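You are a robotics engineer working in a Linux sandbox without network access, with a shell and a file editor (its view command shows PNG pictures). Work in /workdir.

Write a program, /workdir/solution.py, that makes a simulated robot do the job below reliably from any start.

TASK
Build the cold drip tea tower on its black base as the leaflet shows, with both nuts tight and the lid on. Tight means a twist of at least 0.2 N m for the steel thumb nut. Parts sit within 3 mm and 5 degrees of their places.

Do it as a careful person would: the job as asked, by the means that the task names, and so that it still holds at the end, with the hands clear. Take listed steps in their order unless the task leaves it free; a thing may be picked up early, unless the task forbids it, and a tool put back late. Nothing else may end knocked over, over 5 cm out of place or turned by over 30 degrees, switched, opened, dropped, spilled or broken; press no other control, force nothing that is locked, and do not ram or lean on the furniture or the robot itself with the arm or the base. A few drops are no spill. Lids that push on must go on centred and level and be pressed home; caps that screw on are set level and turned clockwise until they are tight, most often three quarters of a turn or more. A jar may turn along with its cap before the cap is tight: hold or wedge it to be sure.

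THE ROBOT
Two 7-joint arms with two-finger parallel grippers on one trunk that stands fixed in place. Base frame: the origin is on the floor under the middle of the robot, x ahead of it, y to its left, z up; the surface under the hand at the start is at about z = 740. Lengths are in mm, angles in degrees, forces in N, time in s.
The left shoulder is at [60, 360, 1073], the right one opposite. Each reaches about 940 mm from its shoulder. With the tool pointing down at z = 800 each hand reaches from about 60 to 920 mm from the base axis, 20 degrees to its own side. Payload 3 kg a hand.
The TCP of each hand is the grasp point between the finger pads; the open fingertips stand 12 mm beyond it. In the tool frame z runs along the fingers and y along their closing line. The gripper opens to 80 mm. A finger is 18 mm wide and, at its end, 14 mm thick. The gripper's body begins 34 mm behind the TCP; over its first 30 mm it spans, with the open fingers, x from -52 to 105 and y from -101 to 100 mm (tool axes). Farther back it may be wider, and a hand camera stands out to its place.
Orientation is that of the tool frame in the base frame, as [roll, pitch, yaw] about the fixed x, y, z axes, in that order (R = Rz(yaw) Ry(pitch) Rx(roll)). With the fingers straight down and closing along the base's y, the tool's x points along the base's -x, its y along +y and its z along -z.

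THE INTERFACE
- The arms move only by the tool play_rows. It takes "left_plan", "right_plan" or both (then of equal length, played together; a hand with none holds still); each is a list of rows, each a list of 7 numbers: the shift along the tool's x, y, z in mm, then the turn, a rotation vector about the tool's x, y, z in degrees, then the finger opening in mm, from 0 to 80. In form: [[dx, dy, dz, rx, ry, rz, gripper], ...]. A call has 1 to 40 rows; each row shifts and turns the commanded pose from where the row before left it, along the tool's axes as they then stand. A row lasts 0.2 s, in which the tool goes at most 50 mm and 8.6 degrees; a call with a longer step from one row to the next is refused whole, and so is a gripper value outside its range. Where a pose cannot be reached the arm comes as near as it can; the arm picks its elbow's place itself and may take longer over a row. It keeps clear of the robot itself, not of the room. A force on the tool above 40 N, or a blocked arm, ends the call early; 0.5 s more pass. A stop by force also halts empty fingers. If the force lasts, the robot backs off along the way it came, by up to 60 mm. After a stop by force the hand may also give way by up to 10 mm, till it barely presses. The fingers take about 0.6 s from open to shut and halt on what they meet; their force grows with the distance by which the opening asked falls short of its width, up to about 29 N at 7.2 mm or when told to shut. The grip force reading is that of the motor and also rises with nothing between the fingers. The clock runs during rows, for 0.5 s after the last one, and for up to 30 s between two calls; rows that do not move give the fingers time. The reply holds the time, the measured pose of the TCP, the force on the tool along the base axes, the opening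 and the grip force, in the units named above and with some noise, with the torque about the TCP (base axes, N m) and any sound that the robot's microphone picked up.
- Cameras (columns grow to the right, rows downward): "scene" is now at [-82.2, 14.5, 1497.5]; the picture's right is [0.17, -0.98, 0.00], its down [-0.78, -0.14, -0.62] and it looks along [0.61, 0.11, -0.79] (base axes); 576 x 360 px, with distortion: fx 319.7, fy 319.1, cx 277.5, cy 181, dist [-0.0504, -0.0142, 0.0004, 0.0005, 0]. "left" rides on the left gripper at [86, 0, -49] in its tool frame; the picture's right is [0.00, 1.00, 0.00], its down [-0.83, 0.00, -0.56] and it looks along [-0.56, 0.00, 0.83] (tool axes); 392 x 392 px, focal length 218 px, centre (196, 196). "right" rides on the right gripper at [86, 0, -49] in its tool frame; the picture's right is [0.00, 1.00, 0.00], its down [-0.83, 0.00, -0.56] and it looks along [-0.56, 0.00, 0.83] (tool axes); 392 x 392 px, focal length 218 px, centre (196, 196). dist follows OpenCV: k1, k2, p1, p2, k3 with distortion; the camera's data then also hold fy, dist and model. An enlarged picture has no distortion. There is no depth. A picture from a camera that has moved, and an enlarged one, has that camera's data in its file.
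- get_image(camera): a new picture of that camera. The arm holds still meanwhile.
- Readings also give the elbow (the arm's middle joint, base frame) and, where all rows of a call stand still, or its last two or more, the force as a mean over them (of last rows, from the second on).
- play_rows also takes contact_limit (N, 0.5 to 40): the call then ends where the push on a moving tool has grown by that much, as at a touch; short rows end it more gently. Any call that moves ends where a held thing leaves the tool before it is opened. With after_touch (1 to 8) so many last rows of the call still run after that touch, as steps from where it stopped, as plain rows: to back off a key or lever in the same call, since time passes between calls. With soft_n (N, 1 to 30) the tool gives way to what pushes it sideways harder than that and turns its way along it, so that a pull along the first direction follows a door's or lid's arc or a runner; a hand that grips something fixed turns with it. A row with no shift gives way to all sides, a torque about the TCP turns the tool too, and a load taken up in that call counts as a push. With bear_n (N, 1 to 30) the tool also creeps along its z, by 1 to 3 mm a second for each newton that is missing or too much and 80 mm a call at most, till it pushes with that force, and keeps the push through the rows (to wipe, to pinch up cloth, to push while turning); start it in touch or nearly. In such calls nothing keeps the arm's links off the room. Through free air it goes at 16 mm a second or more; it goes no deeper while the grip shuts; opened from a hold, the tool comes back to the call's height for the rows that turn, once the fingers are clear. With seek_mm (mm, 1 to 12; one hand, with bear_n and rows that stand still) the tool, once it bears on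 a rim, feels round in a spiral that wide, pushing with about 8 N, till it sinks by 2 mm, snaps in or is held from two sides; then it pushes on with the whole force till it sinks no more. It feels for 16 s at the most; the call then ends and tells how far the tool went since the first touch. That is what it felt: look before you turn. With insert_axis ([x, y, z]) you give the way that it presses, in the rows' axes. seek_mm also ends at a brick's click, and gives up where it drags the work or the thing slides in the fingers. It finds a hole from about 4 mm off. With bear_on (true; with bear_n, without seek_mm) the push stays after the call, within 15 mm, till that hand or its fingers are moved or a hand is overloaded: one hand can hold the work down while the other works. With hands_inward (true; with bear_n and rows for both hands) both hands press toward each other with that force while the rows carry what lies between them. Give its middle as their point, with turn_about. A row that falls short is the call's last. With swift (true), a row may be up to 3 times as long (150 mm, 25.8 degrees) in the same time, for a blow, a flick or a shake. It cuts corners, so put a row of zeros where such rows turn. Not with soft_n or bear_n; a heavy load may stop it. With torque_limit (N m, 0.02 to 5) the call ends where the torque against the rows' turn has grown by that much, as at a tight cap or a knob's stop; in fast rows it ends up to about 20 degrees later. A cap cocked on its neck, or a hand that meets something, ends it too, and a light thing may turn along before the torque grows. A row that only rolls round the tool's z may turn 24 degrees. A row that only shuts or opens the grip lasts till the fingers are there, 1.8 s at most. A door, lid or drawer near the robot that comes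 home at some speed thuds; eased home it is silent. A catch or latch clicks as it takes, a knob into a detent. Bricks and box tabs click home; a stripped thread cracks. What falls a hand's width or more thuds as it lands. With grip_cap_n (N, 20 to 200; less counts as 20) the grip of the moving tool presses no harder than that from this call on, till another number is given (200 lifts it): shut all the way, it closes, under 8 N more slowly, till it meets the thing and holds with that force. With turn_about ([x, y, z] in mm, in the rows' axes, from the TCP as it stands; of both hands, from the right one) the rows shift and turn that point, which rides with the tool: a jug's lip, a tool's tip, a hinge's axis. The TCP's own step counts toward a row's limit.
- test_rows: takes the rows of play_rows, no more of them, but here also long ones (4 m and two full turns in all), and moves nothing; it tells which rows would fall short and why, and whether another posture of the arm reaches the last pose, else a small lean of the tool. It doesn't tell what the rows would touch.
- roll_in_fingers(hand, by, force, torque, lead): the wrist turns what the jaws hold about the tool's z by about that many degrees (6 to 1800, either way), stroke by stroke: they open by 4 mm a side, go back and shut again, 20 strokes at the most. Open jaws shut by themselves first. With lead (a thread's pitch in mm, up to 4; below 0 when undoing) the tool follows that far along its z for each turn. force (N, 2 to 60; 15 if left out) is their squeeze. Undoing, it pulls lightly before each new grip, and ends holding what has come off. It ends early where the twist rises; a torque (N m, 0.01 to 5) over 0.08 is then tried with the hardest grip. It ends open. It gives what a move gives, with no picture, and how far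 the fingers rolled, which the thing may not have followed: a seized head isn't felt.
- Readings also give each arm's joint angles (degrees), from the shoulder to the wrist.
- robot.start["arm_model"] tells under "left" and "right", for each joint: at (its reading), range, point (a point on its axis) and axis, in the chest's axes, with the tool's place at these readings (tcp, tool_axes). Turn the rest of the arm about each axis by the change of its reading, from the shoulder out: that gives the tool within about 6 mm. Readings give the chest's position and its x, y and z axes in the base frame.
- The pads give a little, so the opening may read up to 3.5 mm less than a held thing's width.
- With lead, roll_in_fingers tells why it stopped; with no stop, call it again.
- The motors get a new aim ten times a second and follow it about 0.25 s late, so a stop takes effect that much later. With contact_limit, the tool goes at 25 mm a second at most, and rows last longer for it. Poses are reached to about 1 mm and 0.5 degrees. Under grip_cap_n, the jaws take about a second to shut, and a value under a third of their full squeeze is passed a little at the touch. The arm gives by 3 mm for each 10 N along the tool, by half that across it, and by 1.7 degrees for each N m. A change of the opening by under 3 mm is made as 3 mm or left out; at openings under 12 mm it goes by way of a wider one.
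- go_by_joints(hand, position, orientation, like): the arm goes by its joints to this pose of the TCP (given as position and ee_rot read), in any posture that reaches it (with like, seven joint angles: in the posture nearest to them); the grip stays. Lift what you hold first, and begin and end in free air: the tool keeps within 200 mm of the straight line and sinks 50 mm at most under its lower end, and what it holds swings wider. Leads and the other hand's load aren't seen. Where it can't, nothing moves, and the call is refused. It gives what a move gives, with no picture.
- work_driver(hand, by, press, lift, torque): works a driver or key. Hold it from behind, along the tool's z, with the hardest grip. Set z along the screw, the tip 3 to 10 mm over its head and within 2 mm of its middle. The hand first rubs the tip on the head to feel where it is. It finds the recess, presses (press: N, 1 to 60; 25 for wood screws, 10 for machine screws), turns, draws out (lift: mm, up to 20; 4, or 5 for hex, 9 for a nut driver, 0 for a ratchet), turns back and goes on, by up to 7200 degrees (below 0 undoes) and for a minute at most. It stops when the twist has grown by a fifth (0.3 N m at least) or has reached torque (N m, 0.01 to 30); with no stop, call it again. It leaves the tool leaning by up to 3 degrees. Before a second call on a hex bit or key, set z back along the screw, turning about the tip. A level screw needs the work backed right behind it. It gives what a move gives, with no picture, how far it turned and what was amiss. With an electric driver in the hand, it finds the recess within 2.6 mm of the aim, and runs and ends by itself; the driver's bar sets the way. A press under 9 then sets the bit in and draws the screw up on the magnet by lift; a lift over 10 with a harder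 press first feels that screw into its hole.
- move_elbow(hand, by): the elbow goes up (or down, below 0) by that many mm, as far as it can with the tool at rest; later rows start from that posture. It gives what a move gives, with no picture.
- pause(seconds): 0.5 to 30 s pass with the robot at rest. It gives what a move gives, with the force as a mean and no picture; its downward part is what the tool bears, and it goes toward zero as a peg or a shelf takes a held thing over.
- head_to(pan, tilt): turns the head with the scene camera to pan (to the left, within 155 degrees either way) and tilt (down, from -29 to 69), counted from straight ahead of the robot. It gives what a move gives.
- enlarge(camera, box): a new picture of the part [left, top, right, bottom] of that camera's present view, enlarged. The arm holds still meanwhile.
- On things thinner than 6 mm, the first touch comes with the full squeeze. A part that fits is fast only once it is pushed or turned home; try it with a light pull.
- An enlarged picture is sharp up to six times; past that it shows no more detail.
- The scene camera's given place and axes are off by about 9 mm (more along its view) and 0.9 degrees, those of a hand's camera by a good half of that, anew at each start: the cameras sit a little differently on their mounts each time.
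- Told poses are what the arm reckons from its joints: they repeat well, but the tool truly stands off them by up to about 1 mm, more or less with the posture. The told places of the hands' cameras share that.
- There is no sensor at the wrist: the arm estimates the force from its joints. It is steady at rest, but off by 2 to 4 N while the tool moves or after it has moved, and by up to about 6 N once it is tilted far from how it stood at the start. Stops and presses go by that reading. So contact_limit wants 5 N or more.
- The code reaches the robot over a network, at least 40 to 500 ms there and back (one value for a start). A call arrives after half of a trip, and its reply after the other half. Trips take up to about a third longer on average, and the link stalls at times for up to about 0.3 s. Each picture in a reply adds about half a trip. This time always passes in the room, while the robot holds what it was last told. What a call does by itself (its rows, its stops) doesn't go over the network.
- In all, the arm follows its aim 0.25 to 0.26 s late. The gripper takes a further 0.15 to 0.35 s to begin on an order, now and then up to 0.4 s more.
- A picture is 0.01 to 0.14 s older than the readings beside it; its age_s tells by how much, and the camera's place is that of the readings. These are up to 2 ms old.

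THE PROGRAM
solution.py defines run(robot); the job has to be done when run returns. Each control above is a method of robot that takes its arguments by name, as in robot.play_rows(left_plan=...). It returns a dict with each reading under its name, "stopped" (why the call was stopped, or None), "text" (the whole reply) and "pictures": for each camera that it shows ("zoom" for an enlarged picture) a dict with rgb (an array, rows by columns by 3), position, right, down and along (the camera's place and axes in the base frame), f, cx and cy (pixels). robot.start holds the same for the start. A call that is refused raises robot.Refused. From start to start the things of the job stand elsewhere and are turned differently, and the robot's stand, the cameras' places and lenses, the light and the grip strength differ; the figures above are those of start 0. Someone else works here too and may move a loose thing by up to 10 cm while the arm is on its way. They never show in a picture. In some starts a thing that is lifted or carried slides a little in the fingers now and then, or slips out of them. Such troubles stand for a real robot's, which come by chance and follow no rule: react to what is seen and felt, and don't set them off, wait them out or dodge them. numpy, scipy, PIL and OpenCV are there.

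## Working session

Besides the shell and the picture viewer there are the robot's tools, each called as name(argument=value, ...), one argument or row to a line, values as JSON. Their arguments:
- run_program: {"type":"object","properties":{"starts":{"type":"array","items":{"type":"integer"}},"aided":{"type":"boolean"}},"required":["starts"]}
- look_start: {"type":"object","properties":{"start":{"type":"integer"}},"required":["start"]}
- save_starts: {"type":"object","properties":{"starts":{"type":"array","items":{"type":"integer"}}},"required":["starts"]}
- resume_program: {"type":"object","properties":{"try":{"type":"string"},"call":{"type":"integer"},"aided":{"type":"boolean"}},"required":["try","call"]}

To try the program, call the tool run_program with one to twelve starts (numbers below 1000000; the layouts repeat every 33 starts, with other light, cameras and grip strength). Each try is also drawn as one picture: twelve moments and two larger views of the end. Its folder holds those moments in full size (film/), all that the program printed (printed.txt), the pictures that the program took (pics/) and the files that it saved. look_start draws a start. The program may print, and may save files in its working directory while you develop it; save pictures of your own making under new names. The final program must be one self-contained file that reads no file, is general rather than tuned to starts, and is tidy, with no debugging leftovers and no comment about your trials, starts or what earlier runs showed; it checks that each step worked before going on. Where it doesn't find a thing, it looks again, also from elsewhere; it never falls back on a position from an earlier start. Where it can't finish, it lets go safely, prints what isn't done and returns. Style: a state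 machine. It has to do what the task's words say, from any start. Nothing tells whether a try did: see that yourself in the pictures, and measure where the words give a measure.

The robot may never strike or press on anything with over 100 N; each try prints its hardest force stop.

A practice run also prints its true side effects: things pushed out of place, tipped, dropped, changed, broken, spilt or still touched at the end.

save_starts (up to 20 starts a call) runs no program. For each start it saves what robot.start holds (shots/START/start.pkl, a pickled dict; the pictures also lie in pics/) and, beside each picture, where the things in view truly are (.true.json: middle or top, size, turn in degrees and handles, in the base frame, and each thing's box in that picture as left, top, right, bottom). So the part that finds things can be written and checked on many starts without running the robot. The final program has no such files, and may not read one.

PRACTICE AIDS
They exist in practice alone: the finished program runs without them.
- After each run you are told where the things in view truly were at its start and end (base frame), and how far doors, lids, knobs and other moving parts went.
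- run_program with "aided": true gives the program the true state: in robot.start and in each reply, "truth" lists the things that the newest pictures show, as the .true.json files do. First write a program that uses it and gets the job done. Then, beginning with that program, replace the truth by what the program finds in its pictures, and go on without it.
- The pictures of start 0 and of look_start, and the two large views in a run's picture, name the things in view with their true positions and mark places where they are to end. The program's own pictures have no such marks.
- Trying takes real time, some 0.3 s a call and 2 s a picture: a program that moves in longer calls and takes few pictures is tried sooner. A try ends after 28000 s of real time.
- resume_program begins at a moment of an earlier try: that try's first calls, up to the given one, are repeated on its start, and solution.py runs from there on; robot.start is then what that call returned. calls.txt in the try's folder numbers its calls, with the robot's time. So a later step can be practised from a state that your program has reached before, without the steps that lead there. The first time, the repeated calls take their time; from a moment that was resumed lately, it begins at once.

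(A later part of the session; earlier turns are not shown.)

```bash
cd /workdir; cat src/c_vision.py
```

```text
# ---------------------------------------------------------------------------------------------
# Pictures
# ---------------------------------------------------------------------------------------------

# A colour is a stretch in (log red/green, log blue/green) counted from the table's own colour,
# with a tolerance, and a range of log brightness counted from the table's.
COLOURS = {
    "table": ((0.0, 0.0), (0.01, -0.01), 0.035, (-0.9, 0.4)),
    "amber": ((0.56, -0.45), (0.80, -1.30), 0.12, (-1.6, 0.4)),
    "green": ((-0.28, -0.33), (-0.45, -0.50), 0.12, (-1.4, 0.3)),
    "blue": ((-0.12, 0.25), (-0.34, 0.42), 0.09, (-1.2, 0.4)),
    "walnut": ((0.20, 0.01), (0.50, -0.28), 0.08, (-1.3, 0.1)),
    "pale": ((0.14, -0.17), (0.23, -0.38), 0.055, (-0.35, 0.8)),
    "brass": ((0.08, -0.15), (0.35, -1.10), 0.11, (-1.3, 1.0)),
    "steel": ((0.075, 0.04), (0.0, 0.18), 0.035, (-0.5, 1.2)),
    "paper": ((0.075, 0.03), (0.11, 0.02), 0.04, (-0.5, 0.8)),
    "black": ((0.05, 0.10), (0.12, 0.03), 0.06, (-2.5, -0.45)),
}
TABLE_TINT = (0.01, -0.19)

Marks = namedtuple("Marks", "points planes noise worth")


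def sample(image, pixels):
    """The image at pixel coordinates (whose whole numbers are pixel corners); 0 outside it."""
    flat = (pixels.reshape(-1, 2) - 0.5).astype(np.float32)
    padded = np.zeros((len(flat) // 256 + 1, 256, 2), np.float32)
    padded.reshape(-1, 2)[:len(flat)] = flat
    values = cv2.remap(image, padded, None, cv2.INTER_LINEAR, borderMode=cv2.BORDER_CONSTANT)
    return values.reshape(-1, *image.shape[2:])[:len(flat)].reshape(*pixels.shape[:-1], *image.shape[2:])


class Camera:
    """A camera's calibration: how its true pose and colours differ from the told ones."""

    def __init__(self):
        self.mount = np.eye(4)      # the true pose in the frame of the told one
        self.offsets = []           # of the told pose from the one that the tool's readings give
        self.tints = [TABLE_TINT]

    def nominal_pose(self, told):
        if not self.offsets:
            return told
        offset = np.median(self.offsets, axis=0)
        return pose_of(told[:3, 3] - offset[:3], rotation(-offset[3:]) @ told[:3, :3])


class View:
    """One picture, with its geometry, its colours and its edges."""

    def __init__(self, picture, camera):
        self.rgb, self.camera = picture["rgb"], camera
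        axes = np.array([picture["right"], picture["down"], picture["along"]], float).T
        self.told = pose_of(picture["position"], Rotation.from_matrix(axes).as_matrix())
        self.focal = np.array([picture["f"], picture.get("fy", picture["f"])])
        self.centre = np.array([picture["cx"], picture["cy"]])
        self.radial = picture.get("dist", (0, 0))[:2]
        self.size = np.array(self.rgb.shape[1::-1])
        self.riders = []            # bodies that ride with the camera, in its nominal frame
        self.cache = {}
        self.place()

    def place(self):
        self.nominal = self.camera.nominal_pose(self.told)
        self.pose = self.nominal @ self.camera.mount
        self.eye = self.pose[:3, 3]

    def blockers(self, bodies):
        return [Body(body.shape, self.nominal @ body.pose) for body in self.riders] + list(bodies)

    def project(self, points):
        local = (points - self.eye) @ self.pose[:3, :3]
        flat = local[..., :2] / np.maximum(local[..., 2:], 1.0)
        if any(self.radial):
            square = np.minimum((flat ** 2).sum(-1, keepdims=True), 2.0)
            flat = flat * (1 + self.radial[0] * square + self.radial[1] * square ** 2)
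        return np.clip(self.centre + self.focal * flat, -2e4, 2e4)

    def contains(self, pixels, border=0.0):
        return ((pixels > border) & (pixels < self.size - border)).all(-1)

    def grain(self, points):
        """The width of a pixel at these points."""
        return (points - self.eye) @ self.pose[:3, 2] / self.focal[0]

    def tones(self):
        """Tint and brightness of each pixel, counted from those of the table."""
        logs = np.log(cv2.GaussianBlur(self.rgb.astype(np.float32), (0, 0), 0.8) + 4)
        tones = np.dstack([logs[..., 0] - logs[..., 1], logs[..., 2] - logs[..., 1], logs.mean(2)])
        pixels = tones[::3, ::3].reshape(-1, 3)
        pixels = pixels[pixels[:, 2] > 4.2]
        known = self.camera.tints[1:]
        tint = np.median(known or self.camera.tints, axis=0)
        if len(known) < 3:
            near = pixels[length(pixels[:, :2] - tint) < 0.11]
            greenest = near[near[:, 0] <= np.percentile(near[:, 0], 30)] if len(near) > 50 else near
            tint = np.median(greenest[:, :2], axis=0) if len(greenest) else tint
        for _ in range(4):
            table = pixels[length(pixels[:, :2] - tint) < 0.03]
            if len(table) < 0.08 * self.size.prod() / 9:
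                return tones - np.float32([*np.median(known or self.camera.tints, axis=0), 4.8])
            tint = table[:, :2].mean(0)
        self.camera.tints.append(tint)
        return tones - np.float32([*tint, np.median(table[:, 2])])

    def colour(self, name):
        """For each pixel, from 0 to 1, how well it has that colour."""
        if name not in self.cache:
            light = self.tones[..., 2]
            if name == "hole":
                self.cache[name] = np.clip((cv2.dilate(light, np.ones((9, 9))) - light - 0.3) / 0.6, 0, 1)
            elif name == "edge":
                self.cache[name] = np.clip(length(np.dstack(self.slopes(0.9))) / 8 - 0.5, 0, 1)
            else:
                start, end, tolerance, (darkest, brightest) = COLOURS[name]
                tint, along = self.tones[..., :2] - start, np.subtract(end, start)
                share = np.clip(tint @ along / (along @ along), 0, 1)
                miss = length(tint - share[..., None] * along) / tolerance
                miss += np.maximum(0, np.maximum(darkest - light, light - brightest)) / 0.15
                self.cache[name] = np.exp(-miss ** 3 / 2).astype(np.float32)
        return self.cache[name]

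    def slopes(self, blur):
        """The three channels' gradients along the picture's x and y."""
        smooth = cv2.GaussianBlur(self.rgb.astype(np.float32), (0, 0), blur)
        return [cv2.Sobel(smooth, cv2.CV_32F, dx, 1 - dx, scale=blur / 8) for dx in (1, 0)]

    def directions(self, blur):
        """For each pixel, the edge's direction as a doubled angle, weighted from 0 to 1."""
        gx, gy = self.slopes(max(0.7, blur / 2))
        xx, yy, xy = (gx * gx).sum(2), (gy * gy).sum(2), (gx * gy).sum(2)
        doubled = np.dstack([xx - yy, 2 * xy]) / (xx + yy + 9.0)[..., None]
        return cv2.GaussianBlur(doubled, (0, 0), max(0.5, blur / 2))

    def outline(self, body, others):
        """The body's edge points that this picture should show, with their normals in it."""
        points, tangents = outline_of(body, self.eye, self.blockers(others))
        pixels = self.project(points)
        seen = self.contains(pixels, 3)
        along = unit(self.project(points[seen] + 0.01 * tangents[seen]) - pixels[seen])
        return points[seen], np.stack([-along[:, 1], along[:, 0]], 1)

    def share(self, body, others):
        """How much of the body's outline this picture should show, from 0 to 1."""
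        if not self.contains(self.project(body.pose[:3, 3]), -100):
            return 0.0
        return len(self.outline(body, others)[0]) / len(outline_of(body, self.eye, [])[0])

    def marks(self, body, others, reach):
        """The picture's edges within reach of the body's outline, and how many were looked for.

        Each mark is a point of the body and the plane through the eye, in the camera's axes,
        in which the picture shows it.  Marks are worth more where few edges run their way.
        """
        points, normals = self.outline(body, others)
        if len(points) < 5:
            return Marks(np.zeros((0, 3)), np.zeros((0, 3)), np.zeros(0), np.zeros(0)), 0
        if "slopes" not in self.cache:
            self.cache["slopes"] = self.slopes(0.9)
        grain, pixels = self.grain(points), self.project(points)
        width = np.maximum(reach / grain, 1.5)[:, None]
        steps = np.linspace(-1.3, 1.3, 2 * int(min(width.max() * 2, 40)) + 5)
        probes = pixels[:, None] + (width * steps)[..., None] * normals[:, None]
        gx, gy = (sample(image, probes) for image in self.cache["slopes"])
        nx, ny = normals[:, None, :1], normals[:, None, 1:]
        across, along = length(gx * nx + gy * ny), length(gy * nx - gx * ny)
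        peak = (across[:, 1:-1] >= across[:, 2:]) & (across[:, 1:-1] > across[:, :-2])
        peak &= (across > 1.5 * along + 1.2)[:, 1:-1]
        merit = peak * np.sqrt(across[:, 1:-1]) * np.exp(-0.5 * steps[1:-1] ** 2)
        rows, best = np.arange(len(points)), merit.argmax(1) + 1
        a, b, c = (across[rows, best + shift] for shift in (-1, 0, 1))
        fine = np.clip(0.5 * (a - c) / np.minimum(a - 2 * b + c, -1e-6), -1, 1)
        found = pixels + normals * width * (steps[best] + fine * (steps[1] - steps[0]))[:, None]
        rays = (found - self.centre) / self.focal
        planes = unit(np.column_stack([normals, -(normals * rays).sum(1)]))
        good = (merit.max(1) > 0) & self.contains(found, 2)
        noise = np.hypot(0.3 * grain, 0.08) * np.sqrt(1 + 16 / np.maximum(b, 1) ** 2)
        worth = (normals @ np.linalg.inv(normals.T @ normals / len(points) + 0.05 * np.eye(2)) * normals).sum(1)
        own = apply(inverse(body.pose), points)
        return Marks(own[good], planes[good], noise[good], 0.55 * worth[good]), len(points)

    def free_mask(self, others):
        """1 where none of the other bodies covers the picture."""
        mask = np.ones(self.rgb.shape[:2], np.float32)
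        for body in self.blockers(others):
            for hull in body.shape.hulls:
                corners = apply(body.pose, hull)
                corners = corners[self.grain(corners) > 0.02]
                if len(corners) > 2:
                    cv2.fillConvexPoly(mask, cv2.convexHull(self.project(corners).astype(np.int32)), 0.0)
        return cv2.erode(mask, np.ones((7, 7)))


# ---------------------------------------------------------------------------------------------
# Measuring a thing by its outline
# ---------------------------------------------------------------------------------------------

Fit = namedtuple("Fit", "pose quality")
Sighting = namedtuple("Sighting", "view marks weight")


def misses(marks, view, pose):
    """How far each mark's point lies off its plane, and how that changes as the body moves."""
    planes = marks.planes @ view.pose[:3, :3].T
    miss = ((apply(pose, marks.points) - view.eye) * planes).sum(1)
    local = planes @ pose[:3, :3]
    return miss, np.hstack([local, np.radians(np.cross(marks.points, local))])


def trust(marks, miss, reach):
    """The marks' weights: stray ones count little, and neighbours share their errors."""
    scale = np.maximum(reach / 3, 1.5 * marks.noise)
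    return 1 / (marks.noise ** 2 * (1 + (miss / scale) ** 2) ** 2 * 4)


def refine(views, body, others, slack, reaches=(2.0, 1.2, 0.7), prior=None):
    """Fits a body's pose to the pictures.

    slack is a 6 x 6 matrix whose columns are the motions, in the body's own axes, by which it
    is likely to be off the prior pose.  The quality is the share of its outline that was seen.
    """
    prior = body.pose if prior is None else prior
    pose = body.pose
    for reach in reaches:
        found = [view.marks(Body(body.shape, pose), others, reach) for view in views]
        for _ in range(4):
            away = inverse(prior) @ pose
            state = np.linalg.pinv(slack) @ np.r_[away[:3, 3], rotation_vector(away[:3, :3])]
            normal, pull = np.eye(6), -state
            for view, (marks, _) in zip(views, found):
                miss, change = misses(marks, view, pose)
                change, weight = change @ slack, trust(marks, miss, reach)
                normal += change.T @ (change * weight[:, None])
                pull -= change.T @ (miss * weight)
            pose = pose @ motion(slack @ np.linalg.solve(normal, pull))
    hits = sum(marks.worth[abs(misses(marks, view, pose)[0]) < 0.25 + 2 * marks.noise].sum()
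               for view, (marks, _) in zip(views, found))
    return Fit(pose, hits / max(30, sum(count for _, count in found)))


def search(views, shape, poses, offsets, others, step):
    """The best match of the outline among all these poses moved by all these offsets."""
    fields = []
    for view in views:
        grain = view.grain(poses[0][:3, 3])
        fields.append(view.directions(min(12.0, 0.7 * step / max(grain, 0.01))))
    best = Fit(poses[0], -1.0)
    for pose in poses:
        total, count = np.zeros(len(offsets)), 0
        for view, field in zip(views, fields):
            points, normals = view.outline(Body(shape, pose), others)
            stride = len(points) // 160 + 1
            points, (nx, ny) = points[::stride], normals[::stride].T
            if len(points):
                seen = sample(field, view.project(points + offsets[:, None]))
                total += seen[..., 0] @ (nx * nx - ny * ny) + seen[..., 1] @ (2 * nx * ny)
                count += len(points)
        if total.max() / max(count, 20) > best.quality:
            best = Fit(shifted(pose, offsets[total.argmax()]), total.max() / max(count, 20))
    return best


def resting_slack(shape, pose, side=5.0, height=0.4, turn=3.0, tilt=0.03):
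    """The slack of a thing that rests on something level."""
    to_own = np.kron(np.eye(2), pose[:3, :3].T)
    turns = shape.symmetry is not None or posture(pose) == 1
    return to_own @ np.diag([side, side, height, tilt, tilt, turn if turns else 0.0])


def measure(views, body, others, reach=6.0, turn=6.0):
    """Looks for a resting body within reach of where it is thought to be, and measures it."""
    shape, pose = body
    if posture(pose) == 1 or shape.symmetry in (180, 360):
        yaws = span(turn, 1.5)
    else:
        yaws = span((shape.symmetry or 0) / 2, 5.0)
    step = max(1.0, reach / 9)
    offsets = grid(span(reach, step), span(reach, step), [0])
    rough = search(views, shape, [turned_by(pose, yaw) for yaw in yaws], offsets, others, step).pose
    return refine(views, Body(shape, rough), others, resting_slack(shape, rough),
                  (1.6 * step, 1.1 * step, 0.7))


def shown(views, body, others, share=0.6):
    """Whether one of the pictures should show that share of the body's outline."""
    return any(view.share(body, others) > share for view in views)


def clearest(views, body, others, count):
    """The pictures that show most of the body, and show it largest."""
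    merits = [view.share(body, others) ** 2 / max(view.grain(body.pose[:3, 3]), 0.2) for view in views]
    return [views[index] for index in np.argsort(merits)[::-1][:count] if merits[index] > 0]


def measure_fallen(views, shape, point, others, reach=27.0):
    """For each way in which the shape can rest, its best fit near the point."""
    views, fits = clearest(views, Body(shape, frame(point)), others, 4), []
    offsets = grid(span(reach, 3.0), span(reach, 3.0), [0])
    for angle in shape.leans if views else ():
        lies = 0 < angle < 180
        yaws = np.arange(0, 180, 7.5) if lies or shape.symmetry == 180 else [0.0]
        for flip in (0, 180) if lies else (0,):
            poses = [frame(point, flip + yaw) @ shape.resting(angle) for yaw in yaws]
            rough = search(views, shape, poses, offsets, others, 3.0).pose
            fits.append(measure(views, Body(shape, rough), others, 4.0))
    return [fit for fit in fits if shown(views, Body(shape, fit.pose), others)
            and overlap(Body(shape, fit.pose), others) < 3]


def measure_held(view, load):
    """Measures the pose, in the tool's frame, of a body in the fingers; it may have slid."""
    shape, held = load
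    turn, offset = held[:3, :3].T, held[:3, 3]
    to_own = np.block([[turn, turn @ np.radians(np.cross(np.eye(3), offset)).T], [0 * turn, turn]])

    def fitted(pose, slide):
        slack = to_own @ np.diag([slide, 0.5, slide, 0.4, slide, 0.6])
        return refine([view], Body(shape, pose), [], slack, (1.8, 1.1, 0.7))

    best = fitted(view.tool @ held, 0.6)
    for aside, swing, step in ((5, 12, 1.0), (16, 64, 1.5)):
        offsets = grid(span(aside, step), [0], np.arange(-aside, 14 + aside, step)) @ view.tool[:3, :3].T
        poses = [view.tool @ frame(pitch=pitch) @ held for pitch in span(swing, 3 * step)]
        fit = fitted(search([view], shape, poses, offsets, [], step).pose, 3.0)
        best = fit if fit.quality > best.quality + 0.06 else best
        if best.quality > 0.6:
            break
    return Fit(inverse(view.tool) @ best.pose, best.quality)


def colour_match(views, body, others=()):
    """How well the body's own colours show where it is thought to be, from 0 to 1."""
    total, weights = 0.0, 1e-6
    for view in views:
        mask = view.free_mask(others)
        for colour, points, weight in body.shape.patches:
            if colour != "hole" and (weight > 0) != (colour == "table"):
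                pixels = view.project(apply(body.pose, points))
                free = sample(mask, pixels)
                total += weight * (sample(view.colour(colour), pixels) * free).mean()
                weights += max(weight, 0) * free.mean()
    return total / weights


def sight_base(view, guess, reach):
    """Fits the bare base to one picture of a camera whose mount is not yet known."""
    poses = [guess @ frame(yaw=yaw) for yaw in span(6, 2.0)]
    pose = search([view], ROUGH_BASE, poses, grid(span(reach, 2.5), span(reach, 2.5), span(10, 5.0)), [], 2.5).pose
    slack = np.diag([8.0, 8.0, 8.0, 1.0, 1.0, 3.0])
    pose = refine([view], Body(ROUGH_BASE, pose), [], slack, (6.0, 4.0, 2.5)).pose
    fit = refine([view], Body(SHAPES["base"], pose), [], slack, (2.0, 1.2, 0.8))
    marks = view.marks(Body(SHAPES["base"], fit.pose), [], 0.8)[0]
    return fit, Sighting(view, marks, trust(marks, misses(marks, view, fit.pose)[0], 0.8))


def calibrate(camera, sightings, base):
    """Finds the camera's mount from its sightings of the base.

    Returns the base's pose, and the median miss in the sighting that agrees least.
    """
    spread = np.array([8.0, 8.0, 8.0, 0.8, 0.8, 0.8, 50.0, 50.0, 10.0])
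    for _ in range(6):
        state = np.r_[camera.mount[:3, 3], rotation_vector(camera.mount[:3, :3]), 0, 0, 0]
        normal, pull, worst = np.diag(spread ** -2), -state / spread ** 2, 0.0
        for view, marks, weight in sightings:
            view.place()
            miss, change = misses(marks, view, base)
            local = apply(inverse(view.pose) @ base, marks.points)
            own = -np.hstack([marks.planes, np.radians(np.cross(local, marks.planes))])
            # The arm's own error differs a little from view to view; it is solved for and dropped.
            columns = np.hstack([own, change[:, [0, 1, 5]], own * [0.25, 0.25, 0.25, 0.04, 0.04, 0.04]])
            block, side = columns.T @ (columns * weight[:, None]), -columns.T @ (miss * weight)
            gain = block[:9, 9:] @ np.linalg.inv(block[9:, 9:] + np.eye(6))
            normal += block[:9, :9] - gain @ block[9:, :9]
            pull += side[:9] - gain @ side[9:]
            worst = max(worst, float(np.median(abs(miss))))
        step = np.linalg.solve(normal, pull)
        camera.mount = camera.mount @ motion(step[:6])
        base = base @ frame((step[6], step[7], 0), step[8])
    return base, worst


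# ---------------------------------------------------------------------------------------------
# Finding things by their colours
# ---------------------------------------------------------------------------------------------

class Chart:
    """The colours that some pictures show at each height over a stretch of the table."""

    def __init__(self, views, others, low=(170, -560), high=(1080, 640), cell=2.0):
        self.views, self.cell, self.low = views, cell, np.array(low, float)
        xs, ys = np.arange(low[0], high[0], cell), np.arange(low[1], high[1], cell)
        self.cells = grid(xs, ys).reshape(len(xs), len(ys), 2)
        self.masks = [view.free_mask(others) for view in views]
        self.layers = {}

    def layer(self, colour, height):
        if (colour, height) not in self.layers:
            points = np.dstack([self.cells, np.full(self.cells.shape[:2], TABLE + height)])
            total = 0.0
            for view, mask in zip(self.views, self.masks):
                total += sample(np.dstack([view.colour(colour) * mask, mask]), view.project(points))
            self.layers[colour, height] = total[..., 0] / np.maximum(total[..., 1], 0.5)
        return self.layers[colour, height]

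    def scores(self, patches):
        score = 0.0
        for colour, points, weight in patches:
            half = int(abs(points[:, :2]).max() / self.cell) + 1
            kernel = np.zeros((2 * half + 1, 2 * half + 1), np.float32)
            np.add.at(kernel, tuple(np.rint(points[:, :2] / self.cell).astype(int).T + half), 1 / len(points))
            layer = self.layer(colour, int(round(points[:, 2].mean() / 2)) * 2)
            score += weight * cv2.filter2D(layer, -1, kernel, borderType=cv2.BORDER_CONSTANT)
        return score / sum(weight for _, _, weight in patches if weight > 0)

    def peaks(self, score, count, allowed, least):
        """The indices of the best few cells that lie apart from each other."""
        score = np.where(allowed(self.cells), score, -1) if allowed else score.copy()
        for _ in range(count):
            index = np.unravel_index(score.argmax(), score.shape)
            if score[index] > least:
                yield index
            score[length(self.cells - self.cells[index]) < 30] = -1

    def candidates(self, shape, count, allowed=None):
        """The places where the colours of the standing shape match best, as fits."""
        yaws = np.arange(0, shape.symmetry, 6.0) if (shape.symmetry or 0) > 30 else [0.0]
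        scores = np.dstack([self.scores([(colour, apply(frame(yaw=yaw), points), weight)
                                         for colour, points, weight in shape.patches]) for yaw in yaws])
        return [Fit(frame([*self.cells[index], TABLE], yaws[scores[index].argmax()]), scores[index].max())
                for index in self.peaks(scores.max(2), count, allowed, 0.15)]

    def blobs(self, shape, count, allowed=None):
        """The points of the table where the shape's colour shows, with bare table around it."""
        height = min(shape.middle[2], abs(shape.corners[:, 0]).max()) * 0.7
        inside = self.scores([(shape.colour, disc(0.7 * shape.radius, height), 1.0)])
        around = self.scores([("table", disc(shape.radius + 25, height, shape.radius + 10), 1.0)])
        return [np.array([*self.cells[index], TABLE])
                for index in self.peaks(inside * (0.1 + around), count, allowed, 0.03)]
```

```bash
cd /workdir; cat src/d_arm.py src/e_scene.py
```

```text
# ---------------------------------------------------------------------------------------------
# The arms
# ---------------------------------------------------------------------------------------------

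CAMERA_MOUNT = frame((86.0, 0.0, -49.2), yaw=90.0, roll=-34.17)
CAMERA_FOCAL, CAMERA_SIZE = 218.3, 392
ELBOW_STRAIGHT = 27.0
TOUCH = 6.0                 # the force, in N, that counts as a touch
ROOM = 22.0                 # the gap that a travelling arm keeps where it can
SELF_MARGIN = 30.0
# Spheres that cover the forearm: how far back from the wrist, how far aside, and the radius.
FOREARM = ((0, -8, 50), (0, 25, 50), (0, 60, 51), (0, 92, 50), (45, 92, 48), (90, 85, 46), (135, 70, 48),
           (175, 40, 58), (215, 15, 62), (255, 0, 62), (300, 0, 62), (345, 0, 62))

Leg = namedtuple("Leg", "stops gap")


class Chain:
    """An arm's joints: which poses it reaches, and where its links then are."""

    def __init__(self, start, side):
        model = start["arm_model"][side]
        chest = pose_of(start["chest position"], np.transpose(start["chest axes"]))
        self.points = apply(chest, model["point"])
        self.axes = unit(np.array(model["axis"]) @ chest[:3, :3].T)
        self.tool = chest @ pose_of(model["tcp"], np.transpose(model["tool_axes"]))
        self.at, self.limits = np.array(model["at"]), np.array(model["range"], float)
        self.limits[3, 0] = ELBOW_STRAIGHT + 3
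        self.shoulder, self.sense = self.points[0], np.sign(self.axes[0, 2])
        self.middle_twist = -self.sense * self.limits[6].mean()

    def forward(self, joints):
        """The tool's poses, and each joint's point and axis."""
        turn, shift = np.tile(np.eye(3), (len(joints), 1, 1)), np.zeros((len(joints), 3))
        points, axes = [], []
        for point, axis, angle in zip(self.points, self.axes, (joints - self.at).T):
            points.append(turn @ point + shift)
            axes.append(turn @ axis)
            turn = turn @ rotation(angle[:, None] * axis)
            shift = points[-1] - turn @ point
        return pose_of(shift, turn) @ self.tool, np.stack(points, 1), np.stack(axes, 1)

    def coordinates(self, poses):
        """Tool poses as bearing, radius and height from the shoulder, wrist twist and two leans."""
        offset = poses[:, :3, 3] - self.shoulder
        azimuth = np.degrees(np.arctan2(offset[:, 1], offset[:, 0]))
        turn = poses[:, :3, :3] @ POINTING_DOWN[:3, :3].T
        leans = unit(np.cross(turn[:, 2], UP)) * np.degrees(np.arccos(np.clip(turn[:, 2, 2:], -1, 1)))
        level = turn @ rotation(-leans)
        yaw = np.degrees(np.arctan2(level[:, 1, 0], level[:, 0, 0]))
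        twist = self.middle_twist + wrapped(yaw - azimuth - self.middle_twist)
        return np.column_stack([azimuth, length(offset[:, :2]), poses[:, 2, 3], twist, leans[:, :2]])

    def poses(self, coordinates):
        azimuth, radius, z, twist, lean_x, lean_y = np.transpose(coordinates)
        x = self.shoulder[0] + radius * np.cos(np.radians(azimuth))
        y = self.shoulder[1] + radius * np.sin(np.radians(azimuth))
        turn = rotation((azimuth + twist)[:, None] * UP) @ rotation(np.column_stack([lean_x, lean_y, 0 * z]))
        return pose_of(np.column_stack([x, y, z]), turn @ POINTING_DOWN[:3, :3])

    def between(self, first, last, pace):
        """Tool poses, one for each row, that lead from one pose to another and come to rest."""
        start, end = self.coordinates(np.array([first, last]))
        change = end - start
        way = length(np.array([np.radians(change[0]) * max(start[1], end[1]), change[1], change[2]]))
        turn = abs(change[0] + change[3]) + length(change[4:])
        count = int(1.5 * max(way / pace, turn / 8)) + 1
        time = np.minimum(np.arange(1, count + 2)[:, None] / count, 1)
        return self.poses(start + time ** 2 * (3 - 2 * time) * change)

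    def solve(self, poses):
        """Joint angles with the elbow up, and how far they are from their limits (below 0: beyond)."""
        coordinates, free = self.coordinates(poses), [0, 1, 3, 4, 5, 6]
        joints = np.tile([0.0, 10.0, 0.0, 110.0, 0.0, 60.0, 0.0], (len(poses), 1))
        joints[:, 0], joints[:, 6] = self.sense * coordinates[:, 0], -self.sense * coordinates[:, 3]
        for _ in range(16):
            tools, points, axes = self.forward(joints)
            turn = rotation_vector(poses[:, :3, :3] @ tools[:, :3, :3].transpose(0, 2, 1))
            error = np.hstack([poses[:, :3, 3] - tools[:, :3, 3], 200 * np.radians(turn)])
            change = np.concatenate([np.cross(axes, tools[:, None, :3, 3] - points), 200 * axes], 2)[:, free]
            normal = change @ change.transpose(0, 2, 1) + 20 * np.eye(6)
            step = np.degrees(np.linalg.solve(normal, change @ error[..., None])[..., 0])
            joints[:, free] += step / np.maximum(1, abs(step).max(1, keepdims=True) / 25)
            joints[:, 3] = np.maximum(joints[:, 3], ELBOW_STRAIGHT + 2)
        ease = np.minimum(joints - self.limits[:, 0], self.limits[:, 1] - joints).min(1)
        return joints, np.where(length(error) < 1, ease, -length(error))

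    def spheres(self, joints):
        """The tool's poses, and spheres (x, y, z, radius) that cover the arm from elbow to wrist."""
        tools, points, axes = self.forward(joints)
        elbow, wrist, inwards = points[:, 3], points[:, 4], self.sense * axes[:, 5]
        forearm = unit(axes[:, 4] * np.sign(((elbow - wrist) * axes[:, 4]).sum(1, keepdims=True)))
        balls = [(wrist + back * forearm + aside * inwards, radius) for back, aside, radius in FOREARM]
        balls += [(elbow, 85)] + [(tools[:, :3, 3] - back * tools[:, :3, 2], 48) for back in (180, 210, 245)]
        balls.append(((balls[0][0] + balls[-2][0]) / 2, 48))
        balls = [np.column_stack([centre, np.full(len(centre), radius)]) for centre, radius in balls]
        return tools, np.stack(balls, 1)

    def cloud(self, joints):
        """The arm and its hand in one posture, with the margin by which the other arm keeps off."""
        tools, balls = self.spheres(joints[None])
        column = [[*self.shoulder - drop * UP, 100] for drop in range(-70, 350, 70)]
        return np.vstack([balls[0], cloud_of([Body(PALM, tools[0])]), column]) + [0, 0, 0, SELF_MARGIN]

    def gaps(self, joints, cloud, opening, load=None):
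        """For each posture, the least gap to the cloud and, but for the fingers, to the table."""
        gaps = []
        for pose, balls in zip(*self.spheres(joints)):
            local = apply(inverse(pose), cloud[:, :3])
            near = length(local - [0, 0, -50]) < 220 + cloud[:, 3]
            local, radii = local[near], cloud[near, 3]
            high = cloud[cloud[:, 2] + cloud[:, 3] > balls[:, 2].min() - 120]
            found = [lowest(pose, PALM.corners) - TABLE, PALM.distance(local) - radii,
                     finger_shape(round(opening)).distance(local) - radii,
                     length(high[:, None, :3] - balls[:, :3]) - high[:, 3:] - balls[:, 3]]
            if load:
                found += [load.shape.distance(apply(inverse(load.pose), local)) - radii,
                          lowest(pose, corners_of(load)) - TABLE]
            gaps.append(min(values.min(initial=60) for values in found))
        return np.array(gaps)


class Arm:
    """One arm with its gripper and its camera."""

    def __init__(self, robot, side):
        self.robot, self.side = robot, side
        self.chain, self.camera = Chain(robot.start, side), Camera()
        self.outwards = np.sign(self.chain.shoulder[1])
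        self.home = tool_pose((340, 525 * self.outwards, 1220), 0)
        self.stowed = self.chain.cloud(self.chain.solve(self.home[None])[0][0])
        self.opening = 80.0         # the commanded opening
        self.load = None            # the held body, in the tool's frame
        self.read(robot.start)
        self.aim = self.pose        # the commanded pose, from which rows are counted

    def read(self, reply):
        self.reply, self.stopped = reply, reply.get("stopped")
        self.pose = frame(reply[self.side + "_position"], *reply[self.side + "_ee_rot"][::-1])
        self.width = reply[self.side + "_gripper_width"]
        self.joints = np.array(reply[self.side + "_joint angles"])

    def check_load(self):
        if self.load and (self.width < self.opening + 3 or "left the tool" in (self.stopped or "")):
            self.load = None
            raise Trouble("the part has left the fingers")

    @property
    def held(self):
        """The held body where it now is."""
        return Body(self.load.shape, self.pose @ self.load.pose)

    def corners(self):
        """Of the hand and its load, in the tool's frame."""
        loads = [corners_of(self.load)] if self.load else []
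        return np.vstack([PALM.corners, finger_shape(round(self.width)).corners, *loads])

    # ----- short moves, by rows

    def play(self, poses, **options):
        """Plays a row for each pose, and tells whether all of them ran."""
        for first in range(0, len(poses), 40):
            rows, aim = [], self.aim
            for pose in poses[first:first + 40]:
                step, aim = inverse(aim) @ pose, pose
                rows.append(np.r_[step[:3, 3], rotation_vector(step[:3, :3]), self.opening].tolist())
            self.read(self.robot.play_rows(**{self.side + "_plan": rows}, **options))
            distance, angle = apart(aim, self.pose)
            self.aim = self.pose if self.stopped or distance > 3 or angle > 1 else aim
            self.check_load()
            if self.stopped or distance > 15 or angle > 5:
                return False
        return True

    def refresh(self):
        """Takes new readings; they tell whether the load is still there."""
        self.play([self.aim])

    def glide(self, goal, pace, **options):
        return self.play(self.chain.between(self.aim, goal, pace), **options)

    def go(self, goal, pace=40.0):
        if not self.glide(goal, pace):
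            raise Trouble(f"the {self.side} arm was stopped ({self.stopped or 'out of reach'})")

    def rise(self, way, pace=25.0):
        self.go(shifted(self.aim, way * UP), pace)

    def steer(self, goal, point=(0, 0, 0), tolerance=0.4, tries=4):
        """Corrects the pose in small steps till a point that rides on the tool is where it belongs."""
        for attempt in range(tries):
            error = apply(goal, point) - apply(self.pose, point)
            turn = rotation_vector(goal[:3, :3] @ self.pose[:3, :3].T)
            if length(error * [1, 1, 0.3]) < tolerance and length(turn) < 1.1 * tolerance:
                break
            gain = 0.9 if attempt == 0 and length(error) > 1.5 else 0.6
            axes = rotation(gain * turn * (length(turn) > 0.5 * tolerance)) @ self.aim[:3, :3]
            nearer = pose_of(apply(self.aim, point) + gain * error - axes @ point, axes)
            if not self.glide(nearer, 4.0, contact_limit=TOUCH):
                break

    def lower(self, stretches, limit=TOUCH, up=UP):
        """Goes down by stretches of (way, way in a row), and tells whether it touched something."""
        steps = [way / np.ceil(way / pace) for way, pace in stretches if way > 0
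                 for _ in range(int(np.ceil(way / pace)))]
        return not self.play([shifted(self.aim, -way * up) for way in np.cumsum(steps)], contact_limit=limit)

    def feel_in(self):
        """Feels around under a light push till the load sinks on."""
        self.play([self.aim] * 2, bear_n=TOUCH, seek_mm=2.0)
        self.aim = self.pose

    # ----- long moves, by the joints

    def leg(self, start, end, cloud, floor=0.0, first=None):
        """The stops between two sets of coordinates, and the least gap on the way through them."""
        change = abs(end - start)
        count = int(max(change[0] / 50, change[1:3].max() / 260, length(change[4:]) / 55)) + 2
        poses = self.chain.poses(np.linspace(start, end, count))
        joints, ease = self.chain.solve(poses)
        if first is not None:
            joints[0], ease[0] = first, 0
        if ease.min() < 0:
            return Leg([], -np.inf)
        path = np.vstack([np.linspace(a, b, int(max(abs(b - a) / [2, 2, 2, 2, 5, 5, 8])) + 2)
                          for a, b in zip(joints, joints[1:])])
        if lowest(self.chain.forward(path)[0], self.corners()).min() < floor:
            return Leg([], -np.inf)
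        gaps = self.chain.gaps(path, cloud, self.width, self.load)
        # A leg out of a tight place is as good as it can be if it gets no tighter.
        gap = ROOM if not floor and gaps.min() > gaps[0] - 1 else gaps.min()
        return Leg(list(zip(poses, joints)), min(gap, ROOM))

    def exits(self, place, height, cloud, first=None):
        """The two best legs from a place up to a height, each with the coordinates of its end."""
        ends = [(place[0], np.clip(place[1], 330, radius), height, place[3], *share * place[4:].round(1))
                for share, radius in itertools.product((1, 0), (900, 740, 620, 500))]
        legs = [(self.leg(place, end, cloud, first=first), end) for end in np.array([*dict.fromkeys(ends)])]
        return sorted((entry for entry in legs if entry[0].gap > 3), key=lambda entry: -entry[0].gap)[:2]

    def route(self, goal, cloud, floor):
        """The stops of the lowest way to the goal that is in reach and has room all along."""
        start, end = self.chain.coordinates(np.array([self.pose, goal]))
        best = Leg([], 3.0)
        for height in max(start[2], end[2]) + np.array([0, 40, 80, 130, 190, 260, 340]):
            exits = self.exits(start, height, cloud, self.joints), self.exits(end, height, cloud)
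            for (up, over_start), (down, over_end) in itertools.product(*exits):
                over = self.leg(over_start, over_end, cloud, floor)
                gap = min(up.gap, over.gap, down.gap)
                if gap > best.gap:
                    best = Leg(up.stops[1:] + over.stops[1:] + down.stops[-2::-1], gap)
                if best.gap >= ROOM:
                    return best.stops
        if not best.stops:
            raise Trouble(f"the {self.side} arm has no free way")
        return best.stops

    def travel(self, goal, cloud, floor):
        """Goes to the goal; on the level part of the way, hand and load stay over the floor."""
        for pose, joints in self.route(goal, cloud, floor):
            if max(apart(self.aim, pose)) > 1.5:
                self.swing(pose, joints)

    def swing(self, pose, joints, splits=3):
        """Goes to the pose by the joints; a way that the robot refuses is asked for in halves."""
        angles = Rotation.from_matrix(pose[:3, :3]).as_euler("xyz", degrees=True)
        try:
            self.read(self.robot.go_by_joints(hand=self.side, position=pose[:3, 3].tolist(),
                                              orientation=angles.tolist(), like=joints.tolist()))
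        except self.robot.Refused:
            if not splits:
                raise
            halfway = (self.joints + joints) / 2
            self.swing(self.chain.forward(halfway[None])[0][0], halfway, splits - 1)
            self.swing(pose, joints, splits - 1)
            return
        arrived = not self.stopped and apart(self.pose, pose)[0] < 5
        self.aim = pose if arrived else self.pose
        self.check_load()
        if not arrived:
            raise Trouble(f"the {self.side} arm was stopped on its way ({self.stopped})")

    # ----- the fingers and the camera

    def set_fingers(self, opening):
        self.opening = float(np.clip(opening, 0, 80))
        self.refresh()

    def take(self, load, width):
        """Shuts the fingers on a body of that width, and tells whether they hold it."""
        self.set_fingers(width + 0.5)
        self.set_fingers(width - 12)
        if -7 < self.width - width < 3:
            self.load = load
        return self.load is not None

    def let_go(self, opening):
        self.load = None
        self.set_fingers(min(opening, self.width + 3.5))
        self.set_fingers(opening)

    def screw(self, torque, pitch):
        """Turns on what the fingers hold, and tells whether it has got that tight."""
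        self.load = None
        self.read(self.robot.roll_in_fingers(hand=self.side, by=1800, force=15, torque=torque, lead=pitch))
        self.aim, self.opening = self.pose, self.width
        return "torque asked for" in (self.stopped or "")

    def frame_around(self, points):
        """The part of the camera's picture that just holds the points; None for all of it."""
        local = apply(inverse(self.pose @ CAMERA_MOUNT @ self.camera.mount), points)
        pixels = CAMERA_SIZE / 2 + CAMERA_FOCAL * local[:, :2] / np.maximum(local[:, 2:], 1)
        pixels = np.clip(pixels, 0, CAMERA_SIZE)
        side = int(np.clip(1.1 * np.ptp(pixels, axis=0).max() + 8, 66, CAMERA_SIZE))
        left, top = np.clip((pixels.min(0) + pixels.max(0) - side) / 2, 0, CAMERA_SIZE - side).astype(int)
        return (left, top, left + side, top + side) if side < 0.9 * CAMERA_SIZE else None

    def look(self, box=None):
        """A picture from the hand's camera, or of a part of its view."""
        if box is None:
            picture = self.robot.get_image(camera=self.side)["pictures"][self.side]
        else:
            picture = self.robot.enlarge(camera=self.side, box=[*map(int, box)])["pictures"]["zoom"]
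        view, expected = View(picture, self.camera), self.pose @ CAMERA_MOUNT
        self.camera.offsets.append(np.r_[view.told[:3, 3] - expected[:3, 3],
                                         rotation_vector(view.told[:3, :3] @ expected[:3, :3].T)])
        view.place()
        view.tool = view.nominal @ inverse(CAMERA_MOUNT)
        hand = (HOUSING, finger_shape(round(self.width)))
        view.riders = [Body(shape, inverse(CAMERA_MOUNT)) for shape in hand]
        return view

    def look_at(self, *bodies):
        return self.look(self.frame_around(corners_of(*bodies)))
# ---------------------------------------------------------------------------------------------
# The things on the table
# ---------------------------------------------------------------------------------------------

# A part goes into its support at x along it.  Its foot meets the support at the height "entry"
# and comes to rest at the height "seat", where it is pressed with "press" N.  The fingertips
# have to stay over the height "rim".  Heights are counted from the support's foot.
Step = namedtuple("Step", "part support x entry seat press rim", defaults=(TOUCH, 0.0))
NUT_SEAT = UPPER_SHOULDER + SHELF_THICKNESS
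STEPS = (
    Step("flask", "base", 0.0, RING_TOP, PLATE_TOP),
    Step("dark shelf", "base", 0.0, UPPER_SHOULDER, LOWER_SHOULDER),
    Step("green glass", "dark shelf", 0.0, SHELF_THICKNESS, SHELF_THICKNESS - SPIGOT),
    Step("sieve", "green glass", 0.0, GREEN_HEIGHT, GREEN_FLOOR, rim=GREEN_HEIGHT),
    Step("pale shelf", "base", 0.0, POST_TOP, UPPER_SHOULDER),
    Step("first nut", "base", -POST_X, POST_TOP, NUT_SEAT),
    Step("second nut", "base", POST_X, POST_TOP, NUT_SEAT),
    Step("blue glass", "pale shelf", 0.0, SHELF_THICKNESS, SHELF_THICKNESS - SPIGOT),
    Step("lid", "blue glass", 0.0, BLUE_HEIGHT, BLUE_HEIGHT - LID_PLUG, press=12.0),
)
# The plainest parts are looked for first, so that the others cannot be mistaken for them.
SEARCH_ORDER = ("blue glass", "green glass", "flask", "pale shelf", "dark shelf", "lid", "sieve",
                "first nut", "second nut")
WORK_AREA = ((170, -520), (1040, 560))
SEEN = 0.5                  # the least match of a thing that counts as seen


class Scene:
    """Where the things are thought to be."""

    def __init__(self):
        self.places = {}            # the pose of each thing that has been found and is not held
        self.built = []             # the parts that are in the tower and have been checked
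        self.table = None           # the outline of the table top
        self.disturbed = False      # whether parts may have fallen over
        self.mistakes = []          # points where the next part was not, though it had seemed so

    def body(self, name):
        return Body(SHAPES[name], self.places[name])

    def bodies(self, *left_out):
        return [self.body(name) for name in self.places if name not in left_out]

    def tower(self):
        return [self.body(name) for name in ["base", *self.built]]

    def over_base(self, point, margin=0.0):
        return (abs(apply(inverse(self.places["base"]), point)[:2]) < np.add((90, 60), margin)).all()

    def tower_top(self):
        return corners_of(*(body for body in self.bodies() if self.over_base(body.pose[:3, 3])))[:, 2].max()

    def seat(self, step, height=None):
        """A part's pose in the middle of its support, or at a height over it."""
        return self.places[step.support] @ frame((step.x, 0, step.seat if height is None else height))

    def place(self, step):
        """The point where a part's foot belongs, however its support sits in the tower."""
        return np.r_[apply(self.places["base"], (step.x, 0, 0))[:2], self.seat(step)[2, 3]]

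    def in_seat(self, step, pose):
        """Whether a part at that pose has entered its seat."""
        foot = inverse(self.seat(step, step.entry)) @ pose
        return length(foot[:2, 3]) < 4 and step.seat - step.entry - 4 < foot[2, 3] < -2 and lean(foot) < 10

    def put(self, name, pose):
        """Notes a thing's pose; the whole tower goes along with any of its parts."""
        old = self.places.get(name, pose)
        pose = SHAPES[name].aligned(pose, old)
        if name == "base" or name in self.built:
            turn = bearing(pose[:3, 0]) - bearing(old[:3, 0]) if SHAPES[name].symmetry == 180 else 0.0
            change = frame((*pose[:2, 3], 0), turn) @ frame((*-old[:2, 3], 0))
            for member in {"base", *self.built} & set(self.places):
                self.places[member] = change @ self.places[member]
        if name not in self.places or name not in ("base", *self.built):
            self.places[name] = pose

    def target(self, name):
        """The shape by which a thing is measured, and the bodies that may hide it."""
        if name == "base":
            return Tower(self.tower()), self.bodies("base", *self.built)
        return SHAPES[name], self.bodies(name)

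    def accept(self, name, views, fits, held=()):
        """Notes the fit that matches best, if it matches well enough, and tells whether it does."""
        shape, others = self.target(name)
        bodies = [Body(shape, fit.pose) for fit in fits]
        matches = [fit.quality + 0.2 * colour_match(views, body, [*others, *held])
                   if fit.quality > SEEN - 0.2 else 0.0 for fit, body in zip(fits, bodies)]
        if max(matches, default=0) < SEEN:
            return False
        # Of two outlines that both match, the longer one explains more of the picture.
        sizes = [np.mean([len(outline_of(body, view.eye, [])[0]) for view in views]) for body in bodies]
        self.put(name, fits[np.argmax((np.array(matches) - SEEN) * sizes)].pose)
        return True

    def find_table(self, views):
        chart = Chart(views, self.bodies(), cell=8.0)
        seen = cv2.morphologyEx(np.uint8(chart.layer("table", 0) > 0.5), cv2.MORPH_OPEN, np.ones((5, 5)))
        things = [body.pose[:2, 3] for body in self.bodies()]
        self.table = cv2.convexHull(np.float32([*chart.cells[seen > 0], *things]))

    def on_table(self, point, margin):
        return cv2.pointPolygonTest(self.table, (float(point[0]), float(point[1])), True) > margin

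    def find_leaflet(self, views):
        others = self.bodies("leaflet")
        for rough in Chart(views, others, cell=4.0).candidates(SHAPES["leaflet"], 1):
            if rough.quality > 0.4:
                leaflet = Body(SHAPES["leaflet"], rough.pose)
                self.places["leaflet"] = measure(views, leaflet, others, reach=45.0, turn=7.0).pose

    def find(self, name, views, around=None, fallen=False, reach=150.0):
        """Looks for a thing on the table, everywhere or around a point, standing or also fallen."""
        shape, others = self.target(name)
        low, high = WORK_AREA if around is None else (around[:2] - reach - 120, around[:2] + reach + 120)
        allowed = None if around is None else lambda cells: length(cells - around[:2]) < reach
        chart = Chart(views, others, low, high)
        standing = [(measure(views, Body(shape, rough.pose), others, reach=9.0), rough.quality)
                    for rough in chart.candidates(shape, 5, allowed)]
        standing = [(fit.quality + colours, fit) for fit, colours in standing if fit.quality > SEEN - 0.15]
        fits = [max(standing, key=lambda entry: entry[0])[1]] if standing else []
        for point in chart.blobs(shape, 10 if shape.colour == "edge" else 3, allowed) if fallen else ():
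            fits += measure_fallen(views, shape, point, others) if self.on_table(point, -10) else []
        return self.accept(name, views, [fit for fit in fits if all(
            length(apply(fit.pose, shape.middle) - mistake) > 12 for mistake in self.mistakes)])

    def find_all(self, step, views):
        """Looks for every thing whose place is not known, and tells whether all of them are known now."""
        if self.disturbed:
            self.locate("base", views)
            for name in self.review(views):
                del self.places[name]
        if "leaflet" not in self.places:
            self.find_leaflet(views)
        for name in SEARCH_ORDER:
            if name not in self.places:
                self.find(name, views, fallen=self.disturbed)
        if self.disturbed and step.part not in self.places and not self.find_in_tower(step, views):
            self.find_on_top(step.part, views)
        self.find_table(views)
        return len(self.places) == len(SHAPES)

    def find_on_top(self, name, views):
        """Looks for a part on the base plate and on the shelves."""
        shape, others = self.target(name)
        tops = [apply(body.pose, body.shape.boxes[0][1] * UP) for body in others if body.shape.symmetry == 180]
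        return any(self.accept(name, views, measure_fallen(views, shape, top, others, 84.0)) for top in tops)

    def find_in_tower(self, step, views):
        """Looks for a part in its seat, or caught on the way into it."""
        shape, others = self.target(step.part)
        seated = measure(views, Body(shape, self.seat(step)), others, 3.0, 2.0)
        offsets = grid(span(3, 1.5), span(3, 1.5), np.arange(0, step.entry - step.seat + 4, 1.5))
        rough = search(views, shape, [seated.pose], offsets, others, 1.5).pose
        slack = resting_slack(shape, rough, side=1.0, height=3.0, tilt=3.0)
        caught = refine(views, Body(shape, rough), others, slack)
        return self.accept(step.part, views, [caught if caught.quality > seated.quality + 0.1 else seated])

    def confirm(self, name, views, held=()):
        """Measures a thing where it is thought to be, and tells whether it is there."""
        shape, others = self.target(name)
        fit = measure(views, Body(shape, self.places[name]), [*others, *held], 12.0)
        return self.accept(name, views, [fit], held)

    def inspect(self, name, views):
        """Decides anew in which way a part rests where it is."""
        (shape, others), pose = self.target(name), self.places[name]
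        point = np.r_[apply(pose, shape.middle)[:2], lowest(pose, shape.corners)]
        return self.accept(name, views, measure_fallen(views, shape, point, others, 12.0))

    def locate(self, name, views, held=()):
        """Measures a thing; if it has been moved, looks around for it."""
        return self.confirm(name, views, held) or self.find(name, views, self.places[name][:3, 3])

    def review(self, views, held=()):
        """Locates the parts for later steps that the pictures show well, and names those that are gone."""
        later = [step.part for step in STEPS[len(self.built) + 1:] if step.part in self.places]
        return [name for name in later if shown(views, self.body(name), [*self.bodies(name), *held])
                and not self.locate(name, views, held)]

    def adjust(self, name, views, held):
        """Corrects a thing's pose by what little of it the pictures show; tells whether it is there."""
        body = self.body(name)
        slack = resting_slack(*body, side=0.8, height=0.2, turn=0.15)
        fit = refine(views, body, [*self.bodies(name), *held], slack, (1.6, 1.1, 0.7))
        if fit.quality > 0.4:
            self.put(name, fit.pose)
        return fit.quality > 0.4
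```

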